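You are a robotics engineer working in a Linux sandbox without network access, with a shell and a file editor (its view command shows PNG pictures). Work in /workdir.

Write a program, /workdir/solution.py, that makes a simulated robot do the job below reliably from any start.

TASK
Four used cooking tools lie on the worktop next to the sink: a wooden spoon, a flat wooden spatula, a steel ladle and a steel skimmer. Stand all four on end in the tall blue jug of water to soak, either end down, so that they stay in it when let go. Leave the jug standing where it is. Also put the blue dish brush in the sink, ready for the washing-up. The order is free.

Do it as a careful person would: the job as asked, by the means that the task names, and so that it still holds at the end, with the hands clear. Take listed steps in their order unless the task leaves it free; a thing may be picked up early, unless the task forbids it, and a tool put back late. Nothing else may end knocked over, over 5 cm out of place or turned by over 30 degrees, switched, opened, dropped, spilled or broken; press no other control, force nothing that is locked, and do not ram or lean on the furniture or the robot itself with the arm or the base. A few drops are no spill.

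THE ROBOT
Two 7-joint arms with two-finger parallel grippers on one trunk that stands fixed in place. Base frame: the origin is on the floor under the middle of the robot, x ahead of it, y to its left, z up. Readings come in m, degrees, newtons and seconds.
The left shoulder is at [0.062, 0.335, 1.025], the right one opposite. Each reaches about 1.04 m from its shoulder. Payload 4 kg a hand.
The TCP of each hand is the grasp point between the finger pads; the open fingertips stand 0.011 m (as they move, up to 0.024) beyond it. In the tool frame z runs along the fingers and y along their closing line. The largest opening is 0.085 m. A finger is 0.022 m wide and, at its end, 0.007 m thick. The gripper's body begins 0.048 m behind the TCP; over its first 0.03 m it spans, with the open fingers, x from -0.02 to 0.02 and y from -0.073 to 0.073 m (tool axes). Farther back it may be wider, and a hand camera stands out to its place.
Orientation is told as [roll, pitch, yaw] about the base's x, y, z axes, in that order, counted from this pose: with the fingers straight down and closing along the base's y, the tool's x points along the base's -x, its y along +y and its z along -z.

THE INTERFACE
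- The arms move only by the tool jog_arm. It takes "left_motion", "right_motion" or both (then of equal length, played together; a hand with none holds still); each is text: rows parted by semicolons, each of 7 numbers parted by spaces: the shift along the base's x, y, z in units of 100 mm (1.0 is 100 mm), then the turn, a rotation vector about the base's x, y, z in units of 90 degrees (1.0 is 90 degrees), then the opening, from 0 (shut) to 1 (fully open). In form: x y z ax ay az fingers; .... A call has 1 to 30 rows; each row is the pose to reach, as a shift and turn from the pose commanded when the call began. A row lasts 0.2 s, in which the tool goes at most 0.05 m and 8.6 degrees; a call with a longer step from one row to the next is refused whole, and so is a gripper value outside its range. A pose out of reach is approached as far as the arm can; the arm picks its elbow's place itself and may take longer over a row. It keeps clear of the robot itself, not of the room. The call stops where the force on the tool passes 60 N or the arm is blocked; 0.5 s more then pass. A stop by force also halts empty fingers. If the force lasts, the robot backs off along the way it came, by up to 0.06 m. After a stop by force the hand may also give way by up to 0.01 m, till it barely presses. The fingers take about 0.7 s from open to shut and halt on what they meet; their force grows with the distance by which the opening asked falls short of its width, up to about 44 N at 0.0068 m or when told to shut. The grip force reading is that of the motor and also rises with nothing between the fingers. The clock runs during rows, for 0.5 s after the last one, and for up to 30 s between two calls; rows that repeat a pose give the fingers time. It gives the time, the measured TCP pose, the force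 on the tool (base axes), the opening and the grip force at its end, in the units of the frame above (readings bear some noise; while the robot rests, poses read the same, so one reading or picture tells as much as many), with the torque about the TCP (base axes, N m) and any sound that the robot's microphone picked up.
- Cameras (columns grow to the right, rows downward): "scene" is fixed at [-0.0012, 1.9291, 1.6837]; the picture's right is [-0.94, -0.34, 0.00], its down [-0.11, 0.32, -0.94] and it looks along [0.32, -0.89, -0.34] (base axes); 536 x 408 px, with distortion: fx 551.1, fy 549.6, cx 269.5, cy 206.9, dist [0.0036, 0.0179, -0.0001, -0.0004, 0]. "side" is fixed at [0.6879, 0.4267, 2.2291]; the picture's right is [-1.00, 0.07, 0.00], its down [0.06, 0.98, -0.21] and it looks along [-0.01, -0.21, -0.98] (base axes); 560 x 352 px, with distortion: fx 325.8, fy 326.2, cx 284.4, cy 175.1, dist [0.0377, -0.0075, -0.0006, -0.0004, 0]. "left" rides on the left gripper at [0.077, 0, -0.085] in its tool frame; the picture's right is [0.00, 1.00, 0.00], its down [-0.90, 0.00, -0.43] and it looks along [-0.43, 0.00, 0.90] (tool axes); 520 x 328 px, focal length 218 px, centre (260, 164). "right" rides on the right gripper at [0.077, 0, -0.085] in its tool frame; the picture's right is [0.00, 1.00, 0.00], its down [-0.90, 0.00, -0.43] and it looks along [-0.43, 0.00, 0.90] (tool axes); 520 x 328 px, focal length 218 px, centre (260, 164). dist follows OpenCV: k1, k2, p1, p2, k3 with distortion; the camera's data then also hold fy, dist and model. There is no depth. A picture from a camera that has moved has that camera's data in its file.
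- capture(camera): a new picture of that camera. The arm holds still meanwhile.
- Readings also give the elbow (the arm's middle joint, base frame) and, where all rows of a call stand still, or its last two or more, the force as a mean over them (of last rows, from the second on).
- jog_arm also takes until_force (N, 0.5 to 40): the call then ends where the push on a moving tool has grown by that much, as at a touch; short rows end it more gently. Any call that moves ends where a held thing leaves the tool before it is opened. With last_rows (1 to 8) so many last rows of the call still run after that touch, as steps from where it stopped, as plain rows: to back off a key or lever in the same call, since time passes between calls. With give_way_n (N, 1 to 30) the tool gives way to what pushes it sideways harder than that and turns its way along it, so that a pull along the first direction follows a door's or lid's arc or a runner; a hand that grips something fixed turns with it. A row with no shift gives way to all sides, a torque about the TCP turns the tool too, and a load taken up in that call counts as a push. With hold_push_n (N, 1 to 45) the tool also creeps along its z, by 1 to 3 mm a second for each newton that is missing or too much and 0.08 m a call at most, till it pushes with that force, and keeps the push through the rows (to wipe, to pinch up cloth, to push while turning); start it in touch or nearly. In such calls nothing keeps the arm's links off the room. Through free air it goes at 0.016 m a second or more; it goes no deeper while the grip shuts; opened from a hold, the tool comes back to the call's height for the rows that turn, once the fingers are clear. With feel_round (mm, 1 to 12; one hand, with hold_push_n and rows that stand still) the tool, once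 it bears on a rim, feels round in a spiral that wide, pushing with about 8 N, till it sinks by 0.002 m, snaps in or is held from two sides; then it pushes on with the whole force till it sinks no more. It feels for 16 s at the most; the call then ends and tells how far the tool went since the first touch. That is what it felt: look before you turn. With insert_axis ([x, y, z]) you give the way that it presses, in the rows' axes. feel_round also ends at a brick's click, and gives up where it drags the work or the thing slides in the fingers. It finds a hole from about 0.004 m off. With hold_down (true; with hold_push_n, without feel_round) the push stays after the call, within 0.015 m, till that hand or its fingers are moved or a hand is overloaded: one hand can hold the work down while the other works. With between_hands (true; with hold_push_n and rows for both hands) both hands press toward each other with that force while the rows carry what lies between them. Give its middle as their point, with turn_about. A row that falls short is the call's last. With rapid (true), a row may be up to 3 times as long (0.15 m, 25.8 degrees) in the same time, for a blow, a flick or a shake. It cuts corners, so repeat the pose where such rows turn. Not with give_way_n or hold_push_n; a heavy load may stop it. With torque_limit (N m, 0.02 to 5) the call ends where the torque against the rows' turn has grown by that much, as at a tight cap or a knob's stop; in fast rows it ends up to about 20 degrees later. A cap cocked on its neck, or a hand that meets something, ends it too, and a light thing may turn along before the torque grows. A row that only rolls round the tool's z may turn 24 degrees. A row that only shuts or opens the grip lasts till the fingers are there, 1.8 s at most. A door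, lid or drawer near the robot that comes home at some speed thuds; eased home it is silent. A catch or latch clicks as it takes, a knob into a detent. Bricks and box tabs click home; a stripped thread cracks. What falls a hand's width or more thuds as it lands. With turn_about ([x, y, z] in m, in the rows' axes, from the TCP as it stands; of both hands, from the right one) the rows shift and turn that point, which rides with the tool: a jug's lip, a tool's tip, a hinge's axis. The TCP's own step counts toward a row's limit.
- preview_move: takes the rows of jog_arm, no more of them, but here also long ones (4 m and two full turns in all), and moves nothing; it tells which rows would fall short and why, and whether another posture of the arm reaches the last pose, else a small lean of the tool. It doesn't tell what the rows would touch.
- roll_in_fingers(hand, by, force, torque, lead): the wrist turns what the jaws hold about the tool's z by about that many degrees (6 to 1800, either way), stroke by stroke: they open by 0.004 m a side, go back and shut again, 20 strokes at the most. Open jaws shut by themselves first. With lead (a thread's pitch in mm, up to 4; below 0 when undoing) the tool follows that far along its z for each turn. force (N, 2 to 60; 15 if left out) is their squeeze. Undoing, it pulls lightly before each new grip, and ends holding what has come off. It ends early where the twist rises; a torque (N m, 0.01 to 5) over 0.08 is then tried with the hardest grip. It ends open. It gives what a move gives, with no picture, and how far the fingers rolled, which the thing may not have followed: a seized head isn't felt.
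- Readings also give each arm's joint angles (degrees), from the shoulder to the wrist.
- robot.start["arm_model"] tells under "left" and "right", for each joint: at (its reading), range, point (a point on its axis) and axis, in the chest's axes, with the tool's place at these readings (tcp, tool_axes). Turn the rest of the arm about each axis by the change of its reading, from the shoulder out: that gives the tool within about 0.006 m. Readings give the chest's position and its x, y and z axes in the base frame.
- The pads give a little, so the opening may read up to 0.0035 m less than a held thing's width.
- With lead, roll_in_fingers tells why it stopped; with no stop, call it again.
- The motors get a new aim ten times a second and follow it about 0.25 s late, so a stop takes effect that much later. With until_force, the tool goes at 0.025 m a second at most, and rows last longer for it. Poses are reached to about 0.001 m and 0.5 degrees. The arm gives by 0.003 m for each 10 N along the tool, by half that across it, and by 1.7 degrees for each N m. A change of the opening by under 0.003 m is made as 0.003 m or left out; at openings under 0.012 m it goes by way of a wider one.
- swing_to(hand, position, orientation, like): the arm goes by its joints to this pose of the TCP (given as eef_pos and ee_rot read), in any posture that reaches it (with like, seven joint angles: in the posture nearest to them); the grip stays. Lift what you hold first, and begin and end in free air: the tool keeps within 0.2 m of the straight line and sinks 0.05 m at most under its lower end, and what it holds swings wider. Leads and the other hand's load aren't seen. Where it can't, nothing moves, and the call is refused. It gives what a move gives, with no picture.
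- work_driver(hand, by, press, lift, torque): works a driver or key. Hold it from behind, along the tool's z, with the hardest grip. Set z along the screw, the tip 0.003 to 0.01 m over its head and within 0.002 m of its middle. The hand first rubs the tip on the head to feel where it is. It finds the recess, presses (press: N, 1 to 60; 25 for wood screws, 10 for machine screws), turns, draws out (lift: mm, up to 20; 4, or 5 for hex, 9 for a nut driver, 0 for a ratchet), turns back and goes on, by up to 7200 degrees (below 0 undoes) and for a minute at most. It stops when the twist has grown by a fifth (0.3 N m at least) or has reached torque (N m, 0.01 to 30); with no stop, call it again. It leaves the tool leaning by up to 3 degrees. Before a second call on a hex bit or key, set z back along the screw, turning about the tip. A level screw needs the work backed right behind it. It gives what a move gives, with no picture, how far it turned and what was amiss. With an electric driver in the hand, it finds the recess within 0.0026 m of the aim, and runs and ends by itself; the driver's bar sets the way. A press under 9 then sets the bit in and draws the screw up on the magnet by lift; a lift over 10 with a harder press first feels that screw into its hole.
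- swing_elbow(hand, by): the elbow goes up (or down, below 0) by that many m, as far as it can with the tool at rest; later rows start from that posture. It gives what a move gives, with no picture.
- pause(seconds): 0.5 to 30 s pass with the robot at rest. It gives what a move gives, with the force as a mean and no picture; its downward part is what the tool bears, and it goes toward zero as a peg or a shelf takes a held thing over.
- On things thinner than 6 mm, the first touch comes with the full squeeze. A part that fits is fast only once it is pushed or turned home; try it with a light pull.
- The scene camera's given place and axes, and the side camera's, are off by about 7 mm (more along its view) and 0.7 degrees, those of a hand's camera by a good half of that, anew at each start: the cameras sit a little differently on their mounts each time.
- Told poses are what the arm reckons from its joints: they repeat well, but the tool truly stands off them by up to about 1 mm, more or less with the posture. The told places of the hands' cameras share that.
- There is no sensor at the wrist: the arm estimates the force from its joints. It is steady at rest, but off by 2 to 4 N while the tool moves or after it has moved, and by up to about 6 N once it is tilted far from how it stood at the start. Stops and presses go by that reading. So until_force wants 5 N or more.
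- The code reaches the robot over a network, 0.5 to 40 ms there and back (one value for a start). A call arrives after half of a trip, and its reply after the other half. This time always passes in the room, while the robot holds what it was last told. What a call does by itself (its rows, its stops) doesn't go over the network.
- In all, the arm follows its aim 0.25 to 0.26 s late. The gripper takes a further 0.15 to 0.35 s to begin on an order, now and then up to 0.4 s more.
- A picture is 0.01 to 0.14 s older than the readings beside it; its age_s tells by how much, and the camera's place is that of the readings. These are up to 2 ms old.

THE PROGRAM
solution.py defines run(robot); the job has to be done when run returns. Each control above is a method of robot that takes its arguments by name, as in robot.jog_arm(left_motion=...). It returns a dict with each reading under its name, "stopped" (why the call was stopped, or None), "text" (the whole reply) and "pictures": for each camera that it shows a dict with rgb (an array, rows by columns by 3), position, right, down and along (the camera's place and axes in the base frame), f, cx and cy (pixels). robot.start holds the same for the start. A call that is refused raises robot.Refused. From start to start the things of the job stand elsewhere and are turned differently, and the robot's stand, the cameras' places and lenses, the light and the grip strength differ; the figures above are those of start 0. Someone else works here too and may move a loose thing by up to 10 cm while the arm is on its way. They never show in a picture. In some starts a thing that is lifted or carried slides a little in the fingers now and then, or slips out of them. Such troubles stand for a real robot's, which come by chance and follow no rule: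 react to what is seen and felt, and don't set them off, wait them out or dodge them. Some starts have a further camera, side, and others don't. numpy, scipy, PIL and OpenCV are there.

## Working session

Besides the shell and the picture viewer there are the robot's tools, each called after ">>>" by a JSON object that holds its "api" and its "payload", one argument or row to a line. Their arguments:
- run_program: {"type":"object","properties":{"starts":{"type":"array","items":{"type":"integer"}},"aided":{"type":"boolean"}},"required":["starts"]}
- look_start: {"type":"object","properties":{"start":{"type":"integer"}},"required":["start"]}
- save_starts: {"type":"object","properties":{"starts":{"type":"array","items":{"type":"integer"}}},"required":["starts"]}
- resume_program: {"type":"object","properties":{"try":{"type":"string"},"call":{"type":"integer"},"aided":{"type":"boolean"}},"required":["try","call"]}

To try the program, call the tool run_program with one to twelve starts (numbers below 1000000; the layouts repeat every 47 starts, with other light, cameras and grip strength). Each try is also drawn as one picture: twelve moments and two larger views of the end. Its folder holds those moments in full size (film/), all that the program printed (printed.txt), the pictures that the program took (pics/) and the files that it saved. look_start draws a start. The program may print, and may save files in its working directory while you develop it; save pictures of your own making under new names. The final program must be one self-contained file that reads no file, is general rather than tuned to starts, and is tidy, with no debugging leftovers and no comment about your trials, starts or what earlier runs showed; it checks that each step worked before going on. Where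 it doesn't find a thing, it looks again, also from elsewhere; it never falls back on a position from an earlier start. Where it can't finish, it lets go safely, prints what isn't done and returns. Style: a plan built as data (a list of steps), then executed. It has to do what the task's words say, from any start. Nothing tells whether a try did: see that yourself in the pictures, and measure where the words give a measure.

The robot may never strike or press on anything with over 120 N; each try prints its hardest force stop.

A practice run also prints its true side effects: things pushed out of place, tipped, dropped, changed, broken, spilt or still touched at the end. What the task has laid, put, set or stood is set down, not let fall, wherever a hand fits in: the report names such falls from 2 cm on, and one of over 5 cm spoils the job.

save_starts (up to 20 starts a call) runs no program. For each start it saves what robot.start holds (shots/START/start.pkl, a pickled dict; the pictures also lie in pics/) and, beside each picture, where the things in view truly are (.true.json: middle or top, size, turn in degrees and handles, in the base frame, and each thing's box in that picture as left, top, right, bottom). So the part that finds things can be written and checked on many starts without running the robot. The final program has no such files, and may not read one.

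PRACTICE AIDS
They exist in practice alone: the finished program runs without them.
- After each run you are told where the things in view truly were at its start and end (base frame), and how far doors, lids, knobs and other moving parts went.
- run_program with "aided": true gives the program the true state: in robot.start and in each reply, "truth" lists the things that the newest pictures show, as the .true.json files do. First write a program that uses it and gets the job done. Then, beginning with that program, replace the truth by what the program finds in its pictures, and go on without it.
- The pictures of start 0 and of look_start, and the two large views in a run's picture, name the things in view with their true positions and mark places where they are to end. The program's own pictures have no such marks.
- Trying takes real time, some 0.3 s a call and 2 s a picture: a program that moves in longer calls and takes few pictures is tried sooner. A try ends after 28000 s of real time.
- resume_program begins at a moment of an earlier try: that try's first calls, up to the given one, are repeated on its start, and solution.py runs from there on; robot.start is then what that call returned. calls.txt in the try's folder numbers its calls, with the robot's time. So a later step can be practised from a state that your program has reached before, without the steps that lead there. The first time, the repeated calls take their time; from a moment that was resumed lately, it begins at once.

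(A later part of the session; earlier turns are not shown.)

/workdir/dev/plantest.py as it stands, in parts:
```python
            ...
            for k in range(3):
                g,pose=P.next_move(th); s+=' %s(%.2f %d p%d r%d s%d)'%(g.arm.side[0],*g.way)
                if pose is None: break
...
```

```bash
cd /workdir; sed -i "s/s+=' %s(%.2f %d p%d r%d s%d)'%(g.arm.side\[0\],\*g.way)/s+=' %s(%.3f %d p%d r%d s%d fg%.0f c%.1f)'%(g.arm.side[0],*g.way,1000*g.floor_gap,g.cost)/" dev/plantest.py; (python3 dev/plantest.py $(seq 0 14) > /tmp/p1.txt &  python3 dev/plantest.py $(seq 15 29) > /tmp/p2.txt; wait); cat /tmp/p1.txt /tmp/p2.txt | cut -d'|' -f1; grep -c FAIL /tmp/p1.txt /tmp/p2.txt; cat /tmp/p1.txt /tmp/p2.txt | sed 's/ [lr]([^)]*)//g; s/ st\[[^]]*\] a-\?[0-9]*//g; s/ rt[0-9]* dq[0-9]*//g; s/brush:>*//' | cut -c1-170
```

```text
0 r=0.98 20s brush: l(0.160 1 p10 r16 s15 fg1 c2.4) 
1 r=0.91 6s brush: l(0.170 -1 p40 r0 s0 fg6 c1.8) 
2 r=0.91 6s brush: l(0.145 1 p50 r8 s15 fg2 c3.1) 
3 r=0.87 6s brush: l(0.170 -1 p40 r-8 s0 fg4 c2.2) 
4 r=0.96 5s brush: l(0.160 -1 p40 r16 s15 fg1 c3.6) 
5 r=0.82 9s brush: l(0.160 1 p0 r0 s0 fg7 c0.0) 
6 r=0.82 7s brush: l(0.145 1 p50 r-16 s-15 fg1 c4.8) 
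7 r=0.81 5s brush: l(0.145 1 p20 r0 s0 fg2 c0.5) 
8 r=0.87 7s brush: l(0.145 1 p30 r8 s0 fg1 c1.1) 
9 r=0.73 6s brush: r(0.160 1 p0 r0 s0 fg7 c0.0) 
10 r=0.91 7s brush: l(0.160 1 p30 r16 s15 fg1 c3.2) 
11 r=0.77 7s brush: r(0.160 1 p0 r0 s0 fg7 c0.0) 
12 r=0.89 7s brush: l(0.160 -1 p20 r8 s0 fg2 c0.8) 
13 r=0.80 5s brush: l(0.145 1 p30 r8 s0 fg1 c1.4) 
14 r=0.93 6s brush: l(0.170 -1 p40 r8 s15 fg4 c2.4) 
15 r=0.88 6s brush: l(0.170 -1 p20 r-16 s0 fg1 c1.7) 
16 r=0.89 7s brush: l(0.160 -1 p50 r16 s15 fg1 c4.6) 
17 r=0.86 5s brush: l(0.170 -1 p40 r0 s0 fg6 c1.6) 
18 r=0.87 10s brush: r(0.140 1 p50 r8 s0 fg1 c2.5)> l(0.145 1 p40 r0 s0 fg2 c1.6) 
19 r=0.88 7s brush: l(0.160 1 p40 r16 s15 fg1 c3.7) 
20 r=0.87 7s brush: l(0.160 1 p0 r16 s0 fg3 c1.4) 
21 r=0.94 6s brush: l(0.145 1 p40 r8 s0 fg1 c1.8) 
22 r=0.87 23s brush: r(0.160 1 p45 r24 s30 fg1 c7.6)> l(0.145 1 p40 r8 s0 fg1 c1.7) 
23 r=0.91 6s brush: l(0.170 -1 p40 r0 s0 fg6 c1.8) 
24 r=0.80 6s brush: l(0.170 -1 p40 r8 s15 fg4 c2.4) 
25 r=0.81 7s brush: l(0.160 -1 p50 r-8 s0 fg4 c2.6) 
26 r=0.90 60s brush: l(0.110 1 p55 r0 s45 fg1 c9.4)> l(0.145 1 p40 r8 s0 fg1 c1.7) 
27 r=0.90 9s brush: l(0.110 1 p55 r0 s0 fg1 c4.2)> l(0.160 1 p40 r0 s0 fg5 c1.3) 
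28 r=0.89 7s brush: l(0.145 1 p40 r-8 s0 fg1 c1.7) 
29 r=0.83 6s brush: l(0.170 -1 p20 r8 s0 fg4 c0.9) 
/tmp/p1.txt:1
/tmp/p2.txt:0
0 r=0.98 20s  | spatula: FAIL | ladle: [a100 l17 r0.0] | skimmer: [a80 l12 r2.8] | spoon:> [a-100 l17 r8.3]
1 r=0.91 6s  | spatula: [a-60 l17 r0.0] | ladle: [a80 l17 r1.7] | skimmer: [a-80 l17 r3.3] | spoon: [a60 l12 r2.5]
2 r=0.91 6s  | spatula: [a60 l17 r0.0] | ladle: [a-80 l17 r1.7] | skimmer: [a80 l17 r3.3] | spoon: [a-40 l12 r0.7]
3 r=0.87 6s  | spatula: [a-20 l17 r0.0] | ladle: [a60 l17 r0.4] | skimmer: [a-60 l17 r1.4] | spoon: [a20 l12 r1.7]
4 r=0.96 5s  | spatula: [a-20 l17 r0.0] | ladle: [a40 l17 r0.8] | skimmer: [a-60 l17 r1.4] | spoon:> [a80 l17 r1.8]
5 r=0.82 9s  | spatula: rtNone dq152 [a-80 l17 r0.0] | ladle: [a-120 l21 r1.7] | skimmer: [a-40 l12 r1.4] | spoon: [a0 l17 r1.6]
6 r=0.82 7s  | spatula: [a-20 l17 r0.0] | ladle: [a60 l17 r0.4] | skimmer: [a-60 l17 r1.4] | spoon: [a20 l12 r1.9]
7 r=0.81 5s  | spatula: [a-20 l17 r0.0] | ladle: [a60 l17 r0.4] | skimmer: [a-60 l17 r1.4] | spoon: [a20 l12 r1.4]
8 r=0.87 7s  | spatula: [a-20 l17 r0.0] | ladle: [a60 l17 r0.4] | skimmer: [a-60 l17 r1.4] | spoon:> [a20 l12 r1.4]
9 r=0.73 6s  | spatula: [a-60 l17 r0.0] | ladle: [a80 l17 r1.7] | skimmer: [a-80 l17 r3.3] | spoon: [a40 l12 r0.6]
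10 r=0.91 7s  | spatula: [a20 l17 r0.0] | ladle: [a-80 l17 r0.4] | skimmer: [a60 l17 r1.7] | spoon: [a-40 l12 r0.7]
11 r=0.77 7s  | spatula: [a60 l17 r0.0] | ladle: [a80 l17 r4.0] | skimmer: rtNone dq129 [a80 l12 r6.1] | spoon: rtNone dq118 [a120 l17 r2.0]
12 r=0.89 7s  | spatula: [a20 l17 r0.0] | ladle: [a-60 l17 r0.4] | skimmer: [a60 l17 r1.4] | spoon:> [a-20 l12 r1.4]
13 r=0.80 5s  | spatula: [a-20 l17 r0.0] | ladle: [a60 l17 r0.4] | skimmer: [a-60 l17 r1.4] | spoon: [a20 l12 r1.9]
14 r=0.93 6s  | spatula: [a-20 l17 r0.0] | ladle: [a60 l17 r0.4] | skimmer: [a-60 l17 r1.4] | spoon:> [a20 l12 r1.7]
15 r=0.88 6s  | spatula: [a-20 l17 r0.0] | ladle: [a60 l17 r0.4] | skimmer: [a-60 l17 r1.4] | spoon: [a20 l12 r1.9]
16 r=0.89 7s  | spatula: [a-20 l17 r0.0] | ladle: [a60 l17 r0.4] | skimmer: [a-60 l17 r1.4] | spoon:> [a20 l12 r1.4]
17 r=0.86 5s  | spatula: [a-20 l17 r0.0] | ladle: [a60 l17 r0.4] | skimmer: [a-59 l17 r1.4] | spoon: [a20 l12 r1.7]
18 r=0.87 10s  | spatula: [a-20 l17 r0.0] | ladle: [a60 l17 r0.4] | skimmer: [a-60 l17 r1.4] | spoon: [a20 l12 r1.9]
19 r=0.88 7s  | spatula: [a-20 l17 r0.0] | ladle: [a60 l17 r0.4] | skimmer: [a-60 l17 r1.4] | spoon:> [a20 l12 r1.4]
20 r=0.87 7s  | spatula: [a-20 l17 r0.0] | ladle: [a60 l17 r0.4] | skimmer: [a-60 l17 r1.4] | spoon:> [a20 l12 r1.4]
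21 r=0.94 6s  | spatula: [a-20 l17 r0.0] | ladle: [a60 l17 r0.4] | skimmer: [a-60 l17 r1.4] | spoon:> [a20 l12 r1.7]
22 r=0.87 23s  | spatula: [a-20 l17 r0.0] | ladle: [a60 l17 r0.4] | skimmer: [a-60 l17 r1.4] | spoon: [a20 l12 r1.9]
23 r=0.91 6s  | spatula: [a-20 l17 r0.0] | ladle: [a60 l17 r0.4] | skimmer: [a-60 l17 r1.4] | spoon:> [a20 l12 r1.4]
24 r=0.80 6s  | spatula: [a-20 l17 r0.0] | ladle: [a60 l17 r0.4] | skimmer: [a-60 l17 r1.4] | spoon: [a20 l12 r1.7]
25 r=0.81 7s  | spatula: [a-20 l17 r0.0] | ladle: [a60 l17 r0.4] | skimmer: [a-60 l17 r1.4] | spoon: [a20 l12 r1.7]
26 r=0.90 60s  | spatula: [a-20 l17 r0.0] | ladle: [a80 l17 r0.4] | skimmer: [a-60 l17 r1.7] | spoon:> [a40 l12 r0.6]
27 r=0.90 9s  | spatula: [a-20 l17 r0.0] | ladle: [a60 l17 r0.4] | skimmer: [a-60 l17 r1.4] | spoon:> [a20 l12 r1.4]
28 r=0.89 7s  | spatula: [a-20 l17 r0.0] | ladle: [a60 l17 r0.4] | skimmer: [a-60 l17 r1.4] | spoon:> [a20 l12 r1.4]
29 r=0.83 6s  | spatula: [a-20 l17 r0.0] | ladle: [a60 l17 r0.4] | skimmer: [a-60 l17 r1.4] | spoon: [a20 l12 r1.9]
```

>>> {"api": "run_program", "payload": {
  "starts": [51,0,94,53,63,96,57,69,73,48],
  "aided": true
}}

```text
start 51: the program ran to its end; ended at 434 s after 189 calls; force stops 0; side effects: none; picture: runs/023_start51/film.png
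truly, at the start (base frame, m): wooden spoon middle [0.717, 0.028, 0.904], turned 0.0 degrees; enamel jug middle [0.988, -0.096, 0.995], turned -76.0 degrees; wooden spatula middle [0.607, -0.027, 0.904], turned 0.0 degrees; ladle middle [0.725, -0.349, 0.913], turned 158.0 degrees; skimmer middle [0.627, -0.308, 0.902], turned 0.0 degrees; dish brush middle [0.861, 0.038, 0.92], turned 87.0 degrees; sink bowl inside top [0.817, 0.44, 0.73], turned -90.0 degrees
truly, at the end (base frame, m): wooden spoon middle [0.985, -0.065, 1.055], turned -33.0 degrees; enamel jug middle [0.985, -0.091, 0.995], turned -82.0 degrees; wooden spatula middle [1.011, -0.059, 1.057], turned -86.0 degrees; ladle middle [1.004, -0.079, 1.051], turned -121.0 degrees; skimmer middle [0.96, -0.052, 1.063], turned -39.0 degrees; dish brush middle [0.825, 0.403, 0.75], turned 109.0 degrees; sink bowl inside top [0.817, 0.44, 0.73], turned -90.0 degrees
truly, parts that move: tap spout turns from 0 (shut) to 60 (open) degrees: 0 at the start, 0 to 0 on the way, 0 at the end; tap lever turns from 0 (shut) to 40 (open) degrees: -0 at the start, -0 to -0 on the way, -0 at the end
calls 189 pics 42 t 433.6 troubles: {}

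start 0: the program ran to its end; ended at 582 s after 241 calls; force stops 0; side effects: none; picture: runs/023_start0/film.png
truly, at the start (base frame, m): wooden spoon middle [0.667, 0.228, 0.904], turned 0.0 degrees; enamel jug middle [1.03, -0.081, 0.995], turned 43.0 degrees; wooden spatula middle [0.557, 0.173, 0.904], turned 0.0 degrees; ladle middle [0.675, -0.149, 0.913], turned 158.0 degrees; skimmer middle [0.577, -0.108, 0.902], turned 0.0 degrees; dish brush middle [0.838, 0.209, 0.92], turned -104.0 degrees; sink bowl inside top [0.767, 0.64, 0.73], turned -90.0 degrees
truly, at the end (base frame, m): wooden spoon middle [1.015, -0.119, 1.05], turned -60.0 degrees; enamel jug middle [1.03, -0.081, 0.995], turned 43.0 degrees; wooden spatula middle [1.029, -0.081, 1.054], turned -7.0 degrees; ladle middle [1.01, -0.073, 1.051], turned 23.0 degrees; skimmer middle [0.984, 0.068, 0.902], turned -42.0 degrees; dish brush middle [0.764, 0.554, 0.75], turned -34.0 degrees; sink bowl inside top [0.767, 0.64, 0.73], turned -90.0 degrees
truly, parts that move: tap lever turns from 0 (shut) to 40 (open) degrees: -0 at the start, -0 to -0 on the way, -0 at the end; tap spout turns from 0 (shut) to 60 (open) degrees: 0 at the start, 0 to 0 on the way, 0 at the end; sink unit cupboard door turns from 0 (shut) to 94 (open) degrees: 0 at the start, 0 to 0 on the way, 0 at the end
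Not done: stand the skimmer in the jug (there is no way to take the skimmer).
calls 241 pics 58 t 581.7 troubles: {'there is no way to take spatula': 1, 'spatula is not where it was': 1, 'skimmer slipped out of fingers': 1, 'there is no way to take skimmer': 2, 'lay spoon slipped out of fingers': 1, 'spoon slipped out of fingers': 1}

start 94: the program ran to its end; ended at 510 s after 213 calls; force stops 0; side effects: none; picture: runs/023_start94/film.png
truly, at the start (base frame, m): wooden spoon middle [0.667, 0.228, 0.904], turned 0.0 degrees; enamel jug middle [1.03, -0.081, 0.995], turned 43.0 degrees; wooden spatula middle [0.557, 0.173, 0.904], turned 0.0 degrees; ladle middle [0.675, -0.149, 0.913], turned 158.0 degrees; skimmer middle [0.577, -0.108, 0.902], turned 0.0 degrees; dish brush middle [0.838, 0.209, 0.92], turned -104.0 degrees; sink bowl inside top [0.767, 0.64, 0.73], turned -90.0 degrees
truly, at the end (base frame, m): wooden spoon middle [1.019, -0.108, 1.057], turned -126.0 degrees; enamel jug middle [1.032, -0.088, 0.995], turned 41.0 degrees; wooden spatula middle [1.006, -0.132, 1.055], turned -5.0 degrees; ladle middle [1.024, -0.081, 1.052], turned 3.0 degrees; skimmer middle [1.014, -0.128, 1.063], turned -6.0 degrees; dish brush middle [0.764, 0.556, 0.75], turned -34.0 degrees; sink bowl inside top [0.767, 0.64, 0.73], turned -90.0 degrees
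truly, parts that move: tap lever turns from 0 (shut) to 40 (open) degrees: -0 at the start, -0 to -0 on the way, -0 at the end; tap spout turns from 0 (shut) to 60 (open) degrees: 0 at the start, 0 to 0 on the way, 0 at the end; sink unit cupboard door turns from 0 (shut) to 94 (open) degrees: 0 at the start, 0 to 0 on the way, 0 at the end
calls 213 pics 48 t 510.3 troubles: {'there is no way to take spatula': 1, 'spatula is not where it was': 1}

start 53: the program ran to its end; ended at 554 s after 222 calls; force stops 0; side effects: none; picture: runs/023_start53/film.png
truly, at the start (base frame, m): wooden spoon middle [0.667, 0.028, 0.904], turned 0.0 degrees; enamel jug middle [0.904, -0.367, 0.995], turned 8.0 degrees; wooden spatula middle [0.557, -0.027, 0.904], turned 0.0 degrees; ladle middle [0.675, -0.349, 0.913], turned 158.0 degrees; skimmer middle [0.577, -0.308, 0.902], turned 0.0 degrees; dish brush middle [0.913, -0.075, 0.92], turned 14.0 degrees; sink bowl inside top [0.767, 0.44, 0.73], turned -90.0 degrees; tap spout middle [0.924, 0.44, 1.172], turned to 0.0 degrees (shut 0.0, open 60.0)
truly, at the end (base frame, m): wooden spoon middle [0.888, -0.371, 1.053], turned -132.0 degrees; enamel jug middle [0.904, -0.367, 0.995], turned 9.0 degrees; wooden spatula middle [0.903, -0.382, 1.054], turned -100.0 degrees; ladle middle [0.888, -0.397, 1.054], turned -106.0 degrees; skimmer middle [0.867, -0.395, 1.061], turned 171.0 degrees; dish brush middle [0.738, 0.445, 0.75], turned 63.0 degrees; sink bowl inside top [0.767, 0.44, 0.73], turned -90.0 degrees
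truly, parts that move: tap spout turns from 0 (shut) to 60 (open) degrees: 0 at the start, 0 to 0 on the way, 0 at the end; tap lever turns from 0 (shut) to 40 (open) degrees: -0 at the start, -0 to -0 on the way, -0 at the end
calls 222 pics 47 t 553.9 troubles: {'jug is not where it was': 1}

start 63: the program ran to its end; ended at 584 s after 259 calls; force stops 0; side effects: none; picture: runs/023_start63/film.png
truly, at the start (base frame, m): wooden spoon middle [0.717, -0.022, 0.904], turned 0.0 degrees; enamel jug middle [0.962, -0.318, 0.995], turned -54.0 degrees; wooden spatula middle [0.607, -0.077, 0.904], turned 0.0 degrees; ladle middle [0.725, -0.399, 0.913], turned 158.0 degrees; skimmer middle [0.627, -0.358, 0.902], turned 0.0 degrees; dish brush middle [0.929, -0.058, 0.92], turned 105.0 degrees; sink bowl inside top [0.817, 0.39, 0.73], turned -90.0 degrees
truly, at the end (base frame, m): wooden spoon middle [0.947, -0.295, 1.058], turned -58.0 degrees; enamel jug middle [0.962, -0.318, 0.995], turned -54.0 degrees; wooden spatula middle [0.973, -0.302, 1.053], turned -107.0 degrees; ladle middle [0.964, -0.281, 1.052], turned -73.0 degrees; skimmer middle [0.96, -0.287, 1.065], turned -63.0 degrees; dish brush middle [0.843, 0.35, 0.75], turned 108.0 degrees; sink bowl inside top [0.817, 0.39, 0.73], turned -90.0 degrees
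truly, parts that move: tap lever turns from 0 (shut) to 40 (open) degrees: -0 at the start, -0 to -0 on the way, -0 at the end; tap spout turns from 0 (shut) to 60 (open) degrees: 0 at the start, 0 to 0 on the way, 0 at the end; sink unit cupboard door turns from 0 (shut) to 94 (open) degrees: 0 at the start, 0 to 0 on the way, 0 at the end
calls 259 pics 59 t 584.3 troubles: {'spatula slipped out of fingers': 1, 'skimmer slipped out of fingers': 1}

start 96: the program ran to its end; ended at 389 s after 168 calls; force stops 0; side effects: none; picture: runs/023_start96/film.png
truly, at the start (base frame, m): wooden spoon middle [0.667, 0.028, 0.904], turned 0.0 degrees; enamel jug middle [0.945, -0.245, 0.995], turned 153.0 degrees; wooden spatula middle [0.557, -0.027, 0.904], turned 0.0 degrees; ladle middle [0.675, -0.349, 0.913], turned 158.0 degrees; skimmer middle [0.577, -0.308, 0.902], turned 0.0 degrees; dish brush middle [0.877, 0.075, 0.921], turned -80.0 degrees; sink bowl inside top [0.767, 0.44, 0.73], turned -90.0 degrees
truly, at the end (base frame, m): wooden spoon middle [0.955, -0.272, 1.049], turned -33.0 degrees; enamel jug middle [0.945, -0.249, 0.995], turned 156.0 degrees; wooden spatula middle [0.991, -0.248, 1.053], turned -41.0 degrees; ladle middle [0.976, -0.284, 1.052], turned -150.0 degrees; skimmer middle [0.947, -0.28, 1.062], turned -35.0 degrees; dish brush middle [0.767, 0.361, 0.75], turned 7.0 degrees; sink bowl inside top [0.767, 0.44, 0.73], turned -90.0 degrees
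truly, parts that move: tap lever turns from 0 (shut) to 40 (open) degrees: -0 at the start, -0 to -0 on the way, -0 at the end; tap spout turns from 0 (shut) to 60 (open) degrees: 0 at the start, 0 to 0 on the way, 0 at the end; sink unit cupboard door turns from 0 (shut) to 94 (open) degrees: 0 at the start, 0 to 0 on the way, 0 at the end
calls 168 pics 40 t 388.9 troubles: {}

start 57: the program ran to its end; ended at 368 s after 160 calls; force stops 0; side effects: none; picture: runs/023_start57/film.png
truly, at the start (base frame, m): wooden spoon middle [0.667, 0.028, 0.904], turned 0.0 degrees; enamel jug middle [0.97, -0.212, 0.995], turned -54.0 degrees; wooden spatula middle [0.557, -0.027, 0.904], turned 0.0 degrees; ladle middle [0.675, -0.349, 0.913], turned 158.0 degrees; skimmer middle [0.577, -0.308, 0.902], turned 0.0 degrees; dish brush middle [0.799, -0.03, 0.92], turned -110.0 degrees; sink bowl inside top [0.767, 0.44, 0.73], turned -90.0 degrees
truly, at the end (base frame, m): wooden spoon middle [0.965, -0.201, 1.057], turned -81.0 degrees; enamel jug middle [0.971, -0.212, 0.995], turned -54.0 degrees; wooden spatula middle [0.984, -0.186, 1.055], turned -66.0 degrees; ladle middle [0.976, -0.207, 1.051], turned -131.0 degrees; skimmer middle [0.962, -0.166, 1.062], turned -56.0 degrees; dish brush middle [0.766, 0.35, 0.75], turned -35.0 degrees; sink bowl inside top [0.767, 0.44, 0.73], turned -90.0 degrees
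truly, parts that move: tap lever turns from 0 (shut) to 40 (open) degrees: -0 at the start, -0 to -0 on the way, -0 at the end; tap spout turns from 0 (shut) to 60 (open) degrees: 0 at the start, 0 to 0 on the way, 0 at the end
calls 160 pics 39 t 367.6 troubles: {}

start 69: the program ran to its end; ended at 444 s after 180 calls; force stops 0; side effects: none; picture: runs/023_start69/film.png
truly, at the start (base frame, m): wooden spoon middle [0.667, 0.028, 0.904], turned 0.0 degrees; enamel jug middle [0.935, -0.391, 0.995], turned 74.0 degrees; wooden spatula middle [0.557, -0.027, 0.904], turned 0.0 degrees; ladle middle [0.675, -0.349, 0.913], turned 158.0 degrees; skimmer middle [0.577, -0.308, 0.902], turned 0.0 degrees; dish brush middle [0.955, -0.165, 0.92], turned -74.0 degrees; sink bowl inside top [0.767, 0.44, 0.73], turned -90.0 degrees
truly, at the end (base frame, m): wooden spoon middle [0.933, -0.399, 1.051], turned -39.0 degrees; enamel jug middle [0.935, -0.391, 0.995], turned 74.0 degrees; wooden spatula middle [0.955, -0.416, 1.053], turned -107.0 degrees; ladle middle [0.945, -0.394, 1.052], turned -50.0 degrees; skimmer middle [0.915, -0.39, 1.064], turned -107.0 degrees; dish brush middle [0.763, 0.359, 0.75], turned 14.0 degrees; sink bowl inside top [0.767, 0.44, 0.73], turned -90.0 degrees
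truly, parts that move: tap lever turns from 0 (shut) to 40 (open) degrees: -0 at the start, -0 to -0 on the way, -0 at the end; tap spout turns from 0 (shut) to 60 (open) degrees: 0 at the start, 0 to 0 on the way, 0 at the end; sink unit cupboard door turns from 0 (shut) to 94 (open) degrees: 0 at the start, 0 to 0 on the way, 0 at the end
calls 180 pics 41 t 443.6 troubles: {}

start 73: the program ran to its end; ended at 1116 s after 455 calls; force stops 0; side effects: dish brush tipped; picture: runs/023_start73/film.png
truly, at the start (base frame, m): wooden spoon middle [0.667, 0.078, 0.904], turned 0.0 degrees; enamel jug middle [0.977, -0.334, 0.995], turned -30.0 degrees; wooden spatula middle [0.557, 0.023, 0.904], turned 0.0 degrees; ladle middle [0.675, -0.299, 0.913], turned 158.0 degrees; skimmer middle [0.577, -0.258, 0.902], turned 0.0 degrees; dish brush middle [0.946, -0.085, 0.92], turned -80.0 degrees; sink bowl inside top [0.767, 0.49, 0.73], turned -90.0 degrees
truly, at the end (base frame, m): wooden spoon middle [0.954, -0.299, 1.05], turned -27.0 degrees; enamel jug middle [0.977, -0.334, 0.995], turned -30.0 degrees; wooden spatula middle [0.983, -0.305, 1.059], turned -60.0 degrees; ladle middle [0.969, -0.342, 1.051], turned -144.0 degrees; skimmer middle [0.928, -0.312, 1.064], turned -75.0 degrees; dish brush middle [0.772, 0.406, 0.742], turned 9.0 degrees; sink bowl inside top [0.767, 0.49, 0.73], turned -90.0 degrees
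truly, parts that move: tap lever turns from 0 (shut) to 40 (open) degrees: -0 at the start, -0 to -0 on the way, -0 at the end; tap spout turns from 0 (shut) to 60 (open) degrees: 0 at the start, 0 to 0 on the way, 0 at the end; sink unit cupboard door turns from 0 (shut) to 94 (open) degrees: 0 at the start, 0 to 0 on the way, 0 at the end
Not done: put the dish brush in the sink (the dish brush is not to be seen).
calls 455 pics 152 t 1116.1 troubles: {'dish brush is not where it was': 1, 'dish brush is not to be seen': 5, 'ladle slipped out of fingers': 1, 'skimmer slipped out of fingers': 1}

start 48: the program ran to its end; ended at 380 s after 164 calls; force stops 0; side effects: none; picture: runs/023_start48/film.png
truly, at the start (base frame, m): wooden spoon middle [0.667, 0.028, 0.904], turned 0.0 degrees; enamel jug middle [0.981, -0.296, 0.995], turned 57.0 degrees; wooden spatula middle [0.557, -0.027, 0.904], turned 0.0 degrees; ladle middle [0.675, -0.349, 0.913], turned 158.0 degrees; skimmer middle [0.577, -0.308, 0.902], turned 0.0 degrees; dish brush middle [0.882, -0.035, 0.92], turned -176.0 degrees; sink bowl inside top [0.767, 0.44, 0.73], turned -90.0 degrees
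truly, at the end (base frame, m): wooden spoon middle [0.974, -0.339, 1.049], turned -110.0 degrees; enamel jug middle [0.981, -0.296, 0.995], turned 57.0 degrees; wooden spatula middle [0.989, -0.331, 1.053], turned -119.0 degrees; ladle middle [0.992, -0.306, 1.054], turned -99.0 degrees; skimmer middle [0.963, -0.292, 1.063], turned -62.0 degrees; dish brush middle [0.773, 0.44, 0.75], turned -120.0 degrees; sink bowl inside top [0.767, 0.44, 0.73], turned -90.0 degrees
truly, parts that move: tap lever turns from 0 (shut) to 40 (open) degrees: -0 at the start, -0 to -0 on the way, -0 at the end; tap spout turns from 0 (shut) to 60 (open) degrees: 0 at the start, 0 to 0 on the way, 0 at the end
calls 164 pics 39 t 380.4 troubles: {}
```

```bash
cd /workdir; wc -l solution.py; sed -n 1,60p runs/023_start73/log.txt | cut -c1-190; echo; grep -n " l n" runs/023_start73/raw.txt | sed -n 1,50p | cut -c1-150
```

```text
1888 solution.py
   0     0 p0     route 4 [ -60.   40. -114.   90.   37.  105.  131.] [-23. -29.  -9. 103. -27.  47.  25.] False 0.3s
  12    21 p4     kitchen [-4.   0.1 -0.5] 2.3s
  12    21 p4     jug [ 7.2 -4.9  2. ] c0.66
  20    38 p8     jug [ 3.8 -0.7  2. ] c0.78
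  20    38 p8     lying brush search [ 0. -1.  0.] yaw-1 tilt0 c0.67 1.5s
  20    38 p8     lying spatula search [-1.  1.  2.] yaw0 tilt89 c0.71 1.9s
  20    38 p8     lying spoon search [-1.  2. -1.] yaw-0 tilt91 c0.63 1.9s
  20    38 p8     lying ladle search [ 1. -1.  0.] yaw-0 tilt90 c0.47 2.4s
  20    38 p8     lying skimmer search [1. 1. 0.] yaw1 tilt90 c0.41 2.5s
  20    38 p8     move brush left [ 0.11  1.   55.    0.   45.  ] relay to [-0.053 -0.518  0.9  ] 19.9s
  23    75 p9     lying brush search [-3.  0.  0.] yaw-0 tilt0 c0.62 0.8s
  23    75 p9     move brush left [ 0.11  1.   55.    0.   45.  ] relay to [-0.052 -0.518  0.9  ] 55.2s
  26   109 p10    still True [-3.  0.  0.] yaw-0 tilt0
  30   119 p10    taken w 0.0196 45.9
  33   127 p10    felt [ 1. -1. 33.] [-0.6, -2.1, 1.1]
  36   130 p10  advance brush False
  36   130 p10    move brush left [ 0.15  1.   40.    8.    0.  ]  1.0s
  39   135 p11     (truth: dish brush [0.946, -0.085, 0.92] -> [0.807, -0.123, 0.912] -54.0 142 )
  39   135 p11    lying brush search None  0.8s
  39   135 p11  advance brush False
  39   135 p11  SEARCH brush
  48   154 p15    jug [ 4.2 -0.8  2. ] c0.58
  48   154 p15    lying brush search [-0.  0. -8.] yaw-4 tilt142 c0.37 1.8s
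  48   154 p15    move brush left [ 0.15  1.   40.    8.    0.  ]  1.0s
  51   167 p16    lying brush search None  0.7s
  51   167 p16    move brush left [ 0.15  1.   40.    8.    0.  ]  1.0s
  54   173 p17    still False [-0.  0. -8.] yaw-4 tilt142
  54   173 p17  TROUBLE in advance the dish brush is not where it was
  54   173 p17    move brush left [ 0.15  1.   40.    8.    0.  ]  1.0s
  57   179 p18    lying brush search None  1.0s
  57   179 p18  advance brush False
  57   179 p18  SEARCH brush
  66   198 p22    jug [ 4.4 -1.   2. ] c0.59
  66   198 p22    lying brush search None  1.5s
  74   218 p26    jug [ 4.1 -1.1  2. ] c0.48
  74   218 p26    lying brush search [ 1.  2. -8.] yaw-2 tilt142 c0.50 1.9s
  74   218 p26    move brush left [ 0.15  1.   40.    8.    0.  ]  1.0s
  77   230 p27    lying brush search None  0.7s
  77   230 p27    move brush left [ 0.15  1.   40.    8.    0.  ]  1.0s
  81   242 p27    felt [-0.  1.  6.] [-0.7, -1.8, 2.2]
  83   245 p27    taken w 0.016 46.0
  83   245 p27    route 2 [ 28.  63.  -2.  28. -10.  49.  30.] [  0.  39.   0.  78.  34.  29. -37.] True 0.0s
  88   264 p27    felt [ 1. -0. 32.] [0.3, -1.1, 1.4]
  94   275 p28    in sink False
  96   280 p29    in sink False
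  98   286 p30    in sink False
  98   286 p30  advance brush False
  98   286 p30  SEARCH brush
 108   307 p34    jug [ 4.4 -1.1  2. ] c0.60
 108   307 p34    lying brush search None  1.9s
 116   328 p38    jug [ 4.3 -1.2  2. ] c0.49
 116   328 p38    lying brush search None  1.8s
 124   345 p42    jug [ 4.6 -1.3  2. ] c0.70
 124   345 p42    lying brush search None  1.7s
 127   355 p43    in sink False
 129   360 p44    in sink False
 131   366 p45    in sink False
 131   366 p45  TROUBLE in advance the dish brush is not to be seen
 135   377 p46    jug [ 4.1 -1.   2. ] c0.61
 135   377 p46    move spatula right [0.22 1.   0.   0.   0.  ]  0.3s

1:1 swing l n1  [0.4658, 0.3482, 1.1861] F [-0.8, -0.6, -0.8] w 0.0852 0.0 [ -63   38 -112   78   41   97  131] | t: 1.6
2:2 swing l n1  [0.4674, 0.3374, 1.1815] F [0.3, -0.6, 0.7] w 0.0852 0.1 [ -63   36 -109   79   39   95  128] | t: 2.5
3:3 swing l n1  [0.4891, 0.2672, 1.1562] F [-0.5, -0.4, -0.8] w 0.0852 0.1 [-51  15 -77  83  20  77  94] | t: 4.9
4:4 swing l n1  [0.4384, 0.2975, 1.3305] F [-0.4, -3.0, -0.1] w 0.0852 0.1 [-22 -29  -9 103 -27  46  25] | t: 9.1
5:6 swing l n1  [0.3888, 0.5203, 1.3296] F [-0.7, -3.3, -0.7] w 0.0852 0.1 [-29 -28   1 104   0  42   0] | t: 11.3
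14:22 swing l n1  [0.845, -0.0326, 1.0112] F [-1.5, -1.6, -0.1] w 0.0852 0.2 [ 15  51 -13  60  -9  17  24] | t: 74.8
15:24 jog_a l n3  [0.8445, -0.0323, 1.0111] F [-0.4, -1.3, -1.1] w 0.0792 0.1 [ 15  50 -13  60  -9  17  24] | t: 106.4
16:25 swing l n1  [0.9288, -0.0656, 0.974] F [-1.1, -1.9, 0.1] w 0.0792 0.1 [ 19  70 -10  25  -8  33  22] | t: 108.9
17:27 jog_a l n11 6.0 [0.938, -0.0695, 0.9274] F [-0.5, -2.9, 0.4] w 0.0792 0.1 [ 19  74 -10  22  -8  30  22] | t: 111.8
18:28 jog_a l n10 6.0 [0.9383, -0.0694, 0.9167] F [-0.8, -1.9, 1.4] w 0.0796 0.1 [ 19  75 -11  23  -9  30  24] | t: 114.4
19:29 jog_a l n3  [0.9395, -0.0691, 0.9227] F [-1.8, -2.2, 5.4] w 0.0196 45.7 [ 19  75 -11  23  -9  29  24] | t: 116.7
20:30 jog_a l n6  [0.9294, -0.0644, 0.9599] F [-1.4, -2.5, -1.4] w 0.0196 45.9 [ 18  70 -11  26  -8  31  23] | t: 118.6
21:31 swing l n1  [0.7806, -0.1081, 0.9683] F [-1.3, -2.4, -0.8] w 0.0192 45.3 [ 10  56 -26  62 -28  20  61] | t: 121.4
22:32 jog_a l n8 6.0 [0.7808, -0.1086, 0.9339] F [-1.4, -2.2, 0.0] w 0.0192 45.0 [  9  59 -29  64 -28  17  64] | t: 123.7
23:33 jog_a l n29 6.0 [0.7815, -0.109, 0.9232] F [-0.6, -2.1, 1.1] w 0.0192 45.3 [  9  60 -30  64 -28  16  65] | t: 126.7
24:34 jog_a l n1  [0.7811, -0.1089, 0.9244] F [-0.4, -3.6, -1.2] w 0.0192 45.9 [  9  60 -30  64 -28  16  65] | t: 127.5
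25:35 jog_a l n3  [0.781, -0.1088, 0.9245] F [-0.3, -1.2, 0.6] w 0.0496 0.0 [  8  60 -31  65 -28  15  66] | t: 129.0
26:36 jog_a l n4  [0.7809, -0.1092, 0.9679] F [-1.4, -2.5, -0.1] w 0.0496 0.0 [ 11  56 -26  62 -28  20  60] | t: 130.3
27:37 jog_a l n3  [0.7809, -0.109, 0.9682] F [-1.7, -1.3, -0.1] w 0.0852 0.1 [ 11  56 -26  62 -28  20  60] | t: 133.1
28:38 swing l n1  [0.7327, -0.0685, 1.0407] F [-0.7, -1.8, 0.1] w 0.0852 0.1 [ 26  42   1  60 -20  41  43] | t: 135.2
29:40 swing l n1  [0.3891, 0.5202, 1.3304] F [0.6, -2.3, -0.7] w 0.0852 0.1 [-29 -28   1 103   1  43  -1] | t: 140.0
35:50 swing l n1  [0.7426, -0.0709, 1.0402] F [-0.4, -1.5, -0.3] w 0.0852 0.0 [ 20  44 -15  58   2  40  24] | t: 166.7
36:52 jog_a l n3  [0.7425, -0.0706, 1.0401] F [0.0, -1.5, -0.1] w 0.0484 0.0 [ 20  44 -15  58   2  40  24] | t: 170.5
37:53 swing l n1  [0.8139, -0.1348, 0.9796] F [0.1, -1.3, 0.0] w 0.0484 0.1 [29 63 -1 28 -9 50 28] | t: 173.3
38:55 jog_a l n3  [0.8138, -0.1352, 0.9784] F [0.1, -1.0, -0.2] w 0.0852 0.0 [29 63 -1 28 -9 50 28] | t: 176.7
39:56 swing l n1  [0.7423, -0.0707, 1.041] F [-0.8, -2.6, -0.2] w 0.0852 0.2 [ 26  43  -2  58 -12  40  33] | t: 178.8
40:58 swing l n1  [0.3885, 0.52, 1.3305] F [-0.7, -2.3, -0.1] w 0.0852 0.0 [-29 -28   1 104   1  42   0] | t: 184.1
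50:76 swing l n1  [0.7416, -0.0697, 1.0401] F [-0.1, -1.6, 0.4] w 0.0852 0.1 [ 20  44 -14  58   0  39  27] | t: 230.0
51:78 jog_a l n3  [0.7415, -0.0693, 1.04] F [-0.3, -2.3, 0.5] w 0.0484 0.1 [ 20  44 -14  58   0  39  27] | t: 233.9
52:79 swing l n1  [0.8115, -0.1351, 0.9786] F [-0.3, -1.7, 0.2] w 0.0484 0.0 [ 28  62  -1  29 -10  49  30] | t: 235.9
53:80 jog_a l n11 6.0 [0.8156, -0.137, 0.9329] F [-0.5, -1.7, 1.2] w 0.0484 0.0 [ 28  64  -2  33 -10  44  31] | t: 238.7
54:81 jog_a l n11 6.0 [0.8153, -0.1367, 0.927] F [-0.7, -1.8, 2.2] w 0.0484 0.6 [ 28  64  -3  34 -10  42  32] | t: 241.7
55:82 jog_a l n3  [0.8152, -0.1366, 0.9273] F [-0.9, -1.6, 1.6] w 0.016 45.8 [ 28  64  -2  34 -10  42  31] | t: 243.6
56:83 jog_a l n6  [0.8154, -0.1363, 0.9714] F [-0.5, -1.4, -0.9] w 0.016 46.0 [ 28  63  -2  28 -10  49  30] | t: 245.4
57:84 swing l n1  [0.8332, 0.0576, 0.9833] F [-0.2, -2.7, 0.0] w 0.016 46.4 [19 48  0 57 -2 33 15] | t: 247.6
58:85 swing l n1  [0.7871, 0.4125, 0.9771] F [0.0, -2.2, -0.9] w 0.016 45.6 [  1  39   1  78  33  29 -37] | t: 250.9
59:86 jog_a l n30 6.0 [0.7874, 0.4113, 0.8326] F [-0.5, -1.5, 0.4] w 0.016 45.7 [  9  51  16  86  36   8 -49] | t: 257.4
60:87 jog_a l n13 6.0 [0.7874, 0.4131, 0.7686] F [-0.4, -1.9, -0.1] w 0.016 45.8 [ 13  59  23  86  33   1 -52] | t: 260.6
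61:88 jog_a l n29 6.0 [0.788, 0.412, 0.7577] F [0.3, -1.1, 1.4] w 0.016 45.6 [ 14  60  24  86  32   0 -53] | t: 263.6
62:89 jog_a l n1  [0.7869, 0.4124, 0.7578] F [0.1, -1.3, -0.7] w 0.016 45.7 [ 14  60  24  86  32   0 -53] | t: 264.3
63:90 jog_a l n3  [0.7871, 0.4122, 0.759] F [-0.3, -1.0, -0.7] w 0.048 0.0 [ 14  60  24  86  32   0 -53] | t: 266.0
64:91 jog_a l n20  [0.7866, 0.4116, 0.9771] F [0.4, -2.2, 0.0] w 0.048 0.0 [  2  38   4  78  30  28 -34] | t: 270.6
65:92 jog_a l n3  [0.7867, 0.4117, 0.9772] F [0.7, -2.1, 0.2] w 0.0848 0.0 [  2  38   4  78  30  28 -34] | t: 272.3
66:93 swing l n1  [0.5867, 0.4555, 1.0018] F [1.1, -1.5, 0.5] w 0.0848 0.0 [-15  13  -2 115   2  11  -2] | t: 274.9
67:95 swing l n1  [0.628, 0.3785, 1.002] F [-0.1, -2.2, -0.1] w 0.0848 0.0 [ 28  24  23 100  37  37 -78] | t: 280.0
68:97 swing l n1  [0.5888, 0.5422, 1.0017] F [-0.7, -2.1, -0.8] w 0.0848 0.1 [-11  27  40 101 113 -58 -80] | t: 285.9
69:99 swing l n1  [0.5963, 0.6233, 1.3365] F [-0.7, -2.8, -0.4] w 0.0848 0.0 [ -4  -1  28 102  70  -6 -52] | t: 289.7
70:100 swing l n1  [0.389, 0.5195, 1.33] F [0.8, -1.8, -0.5] w 0.0848 0.0 [ -2 -29   9 104  27  47 -25] | t: 293.1
84:126 swing l n1  [0.5868, 0.4553, 1.0018] F [-0.4, -1.6, 0.5] w 0.0848 0.0 [-13  13   1 116  -2  11   2] | t: 354.9
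85:128 swing l n1  [0.6277, 0.3786, 1.0022] F [-0.2, -2.4, 0.4] w 0.0848 0.1 [ 28  24  23 100  37  37 -79] | t: 360.0
```

```bash
cd /workdir; sed -n 55,125p runs/023_start0/log.txt | cut -c1-190; grep -n "below False\|TROUBLE\|REFUSED\|route None\|logerr\|truth: small\|truth: enamel\|stop " runs/023_start{51,94,53,63,96,57,69,48}/log.txt | cut -c1-200
```

```text
 111   294 p27    still True [-1. -1.  0.] yaw-1 tilt90
 113   299 p27    felt [-0. -0.  6.] [-0.4, -0.1, -1.1]
 115   302 p27    taken w 0.0118 44.1
 118   308 p28    hold [-1. -1.  1.] yaw-2 tilt180 -> [ 3. -1.  1.] yaw-2 tilt180
 118   308 p28    jug [ 0.6  1.1 -3. ] c0.64
 118   308 p28    insertion az94 lean12 risk2.7 0.7s
 122   312 p29    hold [ 4. -1.  0.] yaw14 tilt173 -> [ 3. -1.  0.] yaw14 tilt173
 126   324 p30    below True
 130   335 p30    inserted True [   2.   46.   -5.   77. -136.   33.  158.]
 134   344 p31    soaking spatula [ 0. -3.  1.] yaw12 tilt157 az72
 134   344 p31    soaking ladle [ -5.   6. -19.] yaw-5 tilt157 az113
 134   344 p31  advance spatula True
 136   346 p32    jug [ 0.5  1.2 -3. ] c0.59
 136   346 p32    move skimmer right [0.22 1.   0.   0.   0.  ]  0.4s
 139   354 p33    lying skimmer search [ 0. -3.  0.] yaw0 tilt90 c0.41 1.5s
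 139   354 p33    move skimmer right [0.22 1.   0.   0.   0.  ]  0.3s
 142   359 p34    still True [ 0. -3.  0.] yaw0 tilt90
 144   364 p34    felt [ 0. -0.  6.] [0.9, 0.4, -0.5]
 146   368 p34    taken w 0.0118 43.8
 149   373 p35    hold [-4. -0. -2.] yaw56 tilt180 -> [-1. -0. -2.] yaw56 tilt180
 149   373 p35    jug [ 0.3  0.6 -3. ] c0.59
 149   373 p35    insertion az-66 lean17 risk2.1 0.5s
 151   377 p35     stop jog_arm stopped in row 12 (right hand): the held thing left the tool; the commanded pose is now th
 151   377 p35  TROUBLE in advance the skimmer slipped out of the fingers
 152   379 p35  SEARCH skimmer
 162   398 p39    jug [-0.2  0.3 -3. ] c0.57
 162   398 p39    lying skimmer search [-1. -1.  0.] yaw1 tilt90 c0.32 2.8s
 164   406 p40    jug [-0.4  0.4 -3. ] c0.57
 164   406 p40  TROUBLE in advance there is no way to take the skimmer
 166   409 p41    jug [-0.3  0.6 -3. ] c0.57
 166   409 p41    move spoon left [0.21 1.   0.   0.   0.  ] relay to [-0.22  -0.815  0.905] 1.8s
 169   420 p42    lying spoon search [ 2.  0. -1.] yaw0 tilt91 c0.45 1.0s
 169   420 p42    move spoon left [0.21 1.   0.   0.   0.  ] relay to [-0.221 -0.815  0.905] 1.8s
 172   427 p43    still True [ 2.  0. -1.] yaw0 tilt91
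 174   432 p43    felt [ 0. -0.  7.] [0.0, -2.2, 1.9]
 176   435 p43    taken w 0.0118 44.3
 177   437 p43     stop swing_to stopped (left hand): the held thing left the tool; the commanded pose is now the measured 
 177   437 p43  TROUBLE in lay the wooden spoon slipped out of the fingers
 177   437 p43  TROUBLE in advance the wooden spoon slipped out of the fingers
 178   439 p43  SEARCH spoon
 187   458 p47    jug [-0.7  0.2 -3. ] c0.59
 187   458 p47    lying spoon search [-4. -2. -1.] yaw-0 tilt91 c0.63 2.2s
 189   466 p48    jug [-0.5  0.3 -3. ] c0.56
 189   466 p48    move spoon left [0.21 1.   0.   0.   0.  ] relay to [-0.225 -0.815  0.905] 2.1s
 193   479 p49    lying spoon search [-5.  1. -1.] yaw-0 tilt91 c0.51 1.1s
 193   479 p49    move spoon left [0.21 1.   0.   0.   0.  ] relay to [-0.225 -0.815  0.905] 2.2s
 196   486 p50    still True [-5.  1. -1.] yaw-0 tilt91
 198   491 p50    felt [ 0. -0.  7.] [0.5, -1.3, 0.0]
 200   495 p50    taken w 0.0118 44.4
 203   501 p50    felt [ 0.  0. 32.] [1.6, -1.6, 2.0]
 206   505 p50  advance spoon False
 209   514 p51     (truth: wooden spoon [0.628, 0.138, 0.904] -> [0.548, -0.02, 0.904] -2.0 91 )
 209   514 p51    jug [-0.5  0.6 -3. ] c0.57
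 209   514 p51    move spoon right [0.21 1.   0.   0.   0.  ]  0.3s
 212   522 p52    lying spoon search [-1. -2. -1.] yaw-0 tilt91 c0.38 1.1s
 212   522 p52    move spoon right [0.21 1.   0.   0.   0.  ]  0.3s
 215   526 p53    still True [-1. -2. -1.] yaw-0 tilt91
 217   532 p53    felt [-0. -0.  6.] [0.5, -0.1, -0.1]
 219   536 p53    taken w 0.0118 43.9
 222   541 p54    hold [-0. -1. -1.] yaw77 tilt179 -> [ 0. -1. -1.] yaw77 tilt179
 222   541 p54    jug [-0.6  0.4 -3. ] c0.62
 222   541 p54    insertion az-66 lean17 risk2.3 0.5s
 226   545 p55    hold [ 1. -0. -1.] yaw15 tilt165 -> [ 0. -0. -1.] yaw15 tilt165
 230   557 p56    below True
 231   562 p56    felt [ 0. -1.  8.] [-0.6, 0.7, 0.9]
 234   569 p56    inserted True [-31.  78. -82.  74.   8. -15.  51.]
 238   576 p57    soaking spoon [ 1. -3. -1.] yaw-84 tilt159 az-66
 238   576 p57    soaking ladle [-13.  23.  -1.] yaw-16 tilt157 az129
 238   576 p57    soaking spatula [ 1. -3. -0.] yaw11 tilt158 az72
 238   576 p57  advance spoon True
 240   577 p58    jug [-0.4  0.5 -3. ] c0.56
runs/023_start51/log.txt:67: 138   319 p32     (truth: enamel jug [0.988, -0.096, 0.995] -> [0.985, -0.091, 0.995] -82.0 0 )
runs/023_start94/log.txt:20:  44   112 p12  TROUBLE in advance there is no way to take the wooden spatula
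runs/023_start94/log.txt:50: 101   262 p25  TROUBLE in advance the wooden spatula is not where it was
runs/023_start94/log.txt:62: 125   315 p30     (truth: enamel jug [1.03, -0.081, 0.995] -> [1.032, -0.088, 0.995] 41.0 0 )
runs/023_start53/log.txt:92: 179   442 p41    below False
runs/023_start53/log.txt:93: 181   451 p41  TROUBLE in advance the jug is not where it was
runs/023_start63/log.txt:27:  60   143 p14     stop jog_arm stopped in row 9 (right hand): the held thing left the tool; the commanded pose is now the
runs/023_start63/log.txt:28:  60   143 p14  TROUBLE in advance the wooden spatula slipped out of the fingers
runs/023_start63/log.txt:71: 145   324 p35     stop jog_arm stopped in row 18 (right hand): the held thing left the tool; the commanded pose is now th
runs/023_start63/log.txt:72: 145   324 p35  TROUBLE in advance the skimmer slipped out of the fingers
runs/023_start96/log.txt:17:  32    82 p10     REFUSED swing_to it found no way there; nothing moved [ -7.  30. -19. 106. -92. -25.  91.] [  4.   40.5  -1.   75.5 -52.2  31.2  82.3]
runs/023_start96/log.txt:85: 164   375 p39     (truth: enamel jug [0.945, -0.245, 0.995] -> [0.945, -0.249, 0.995] 156.0 0 )
```

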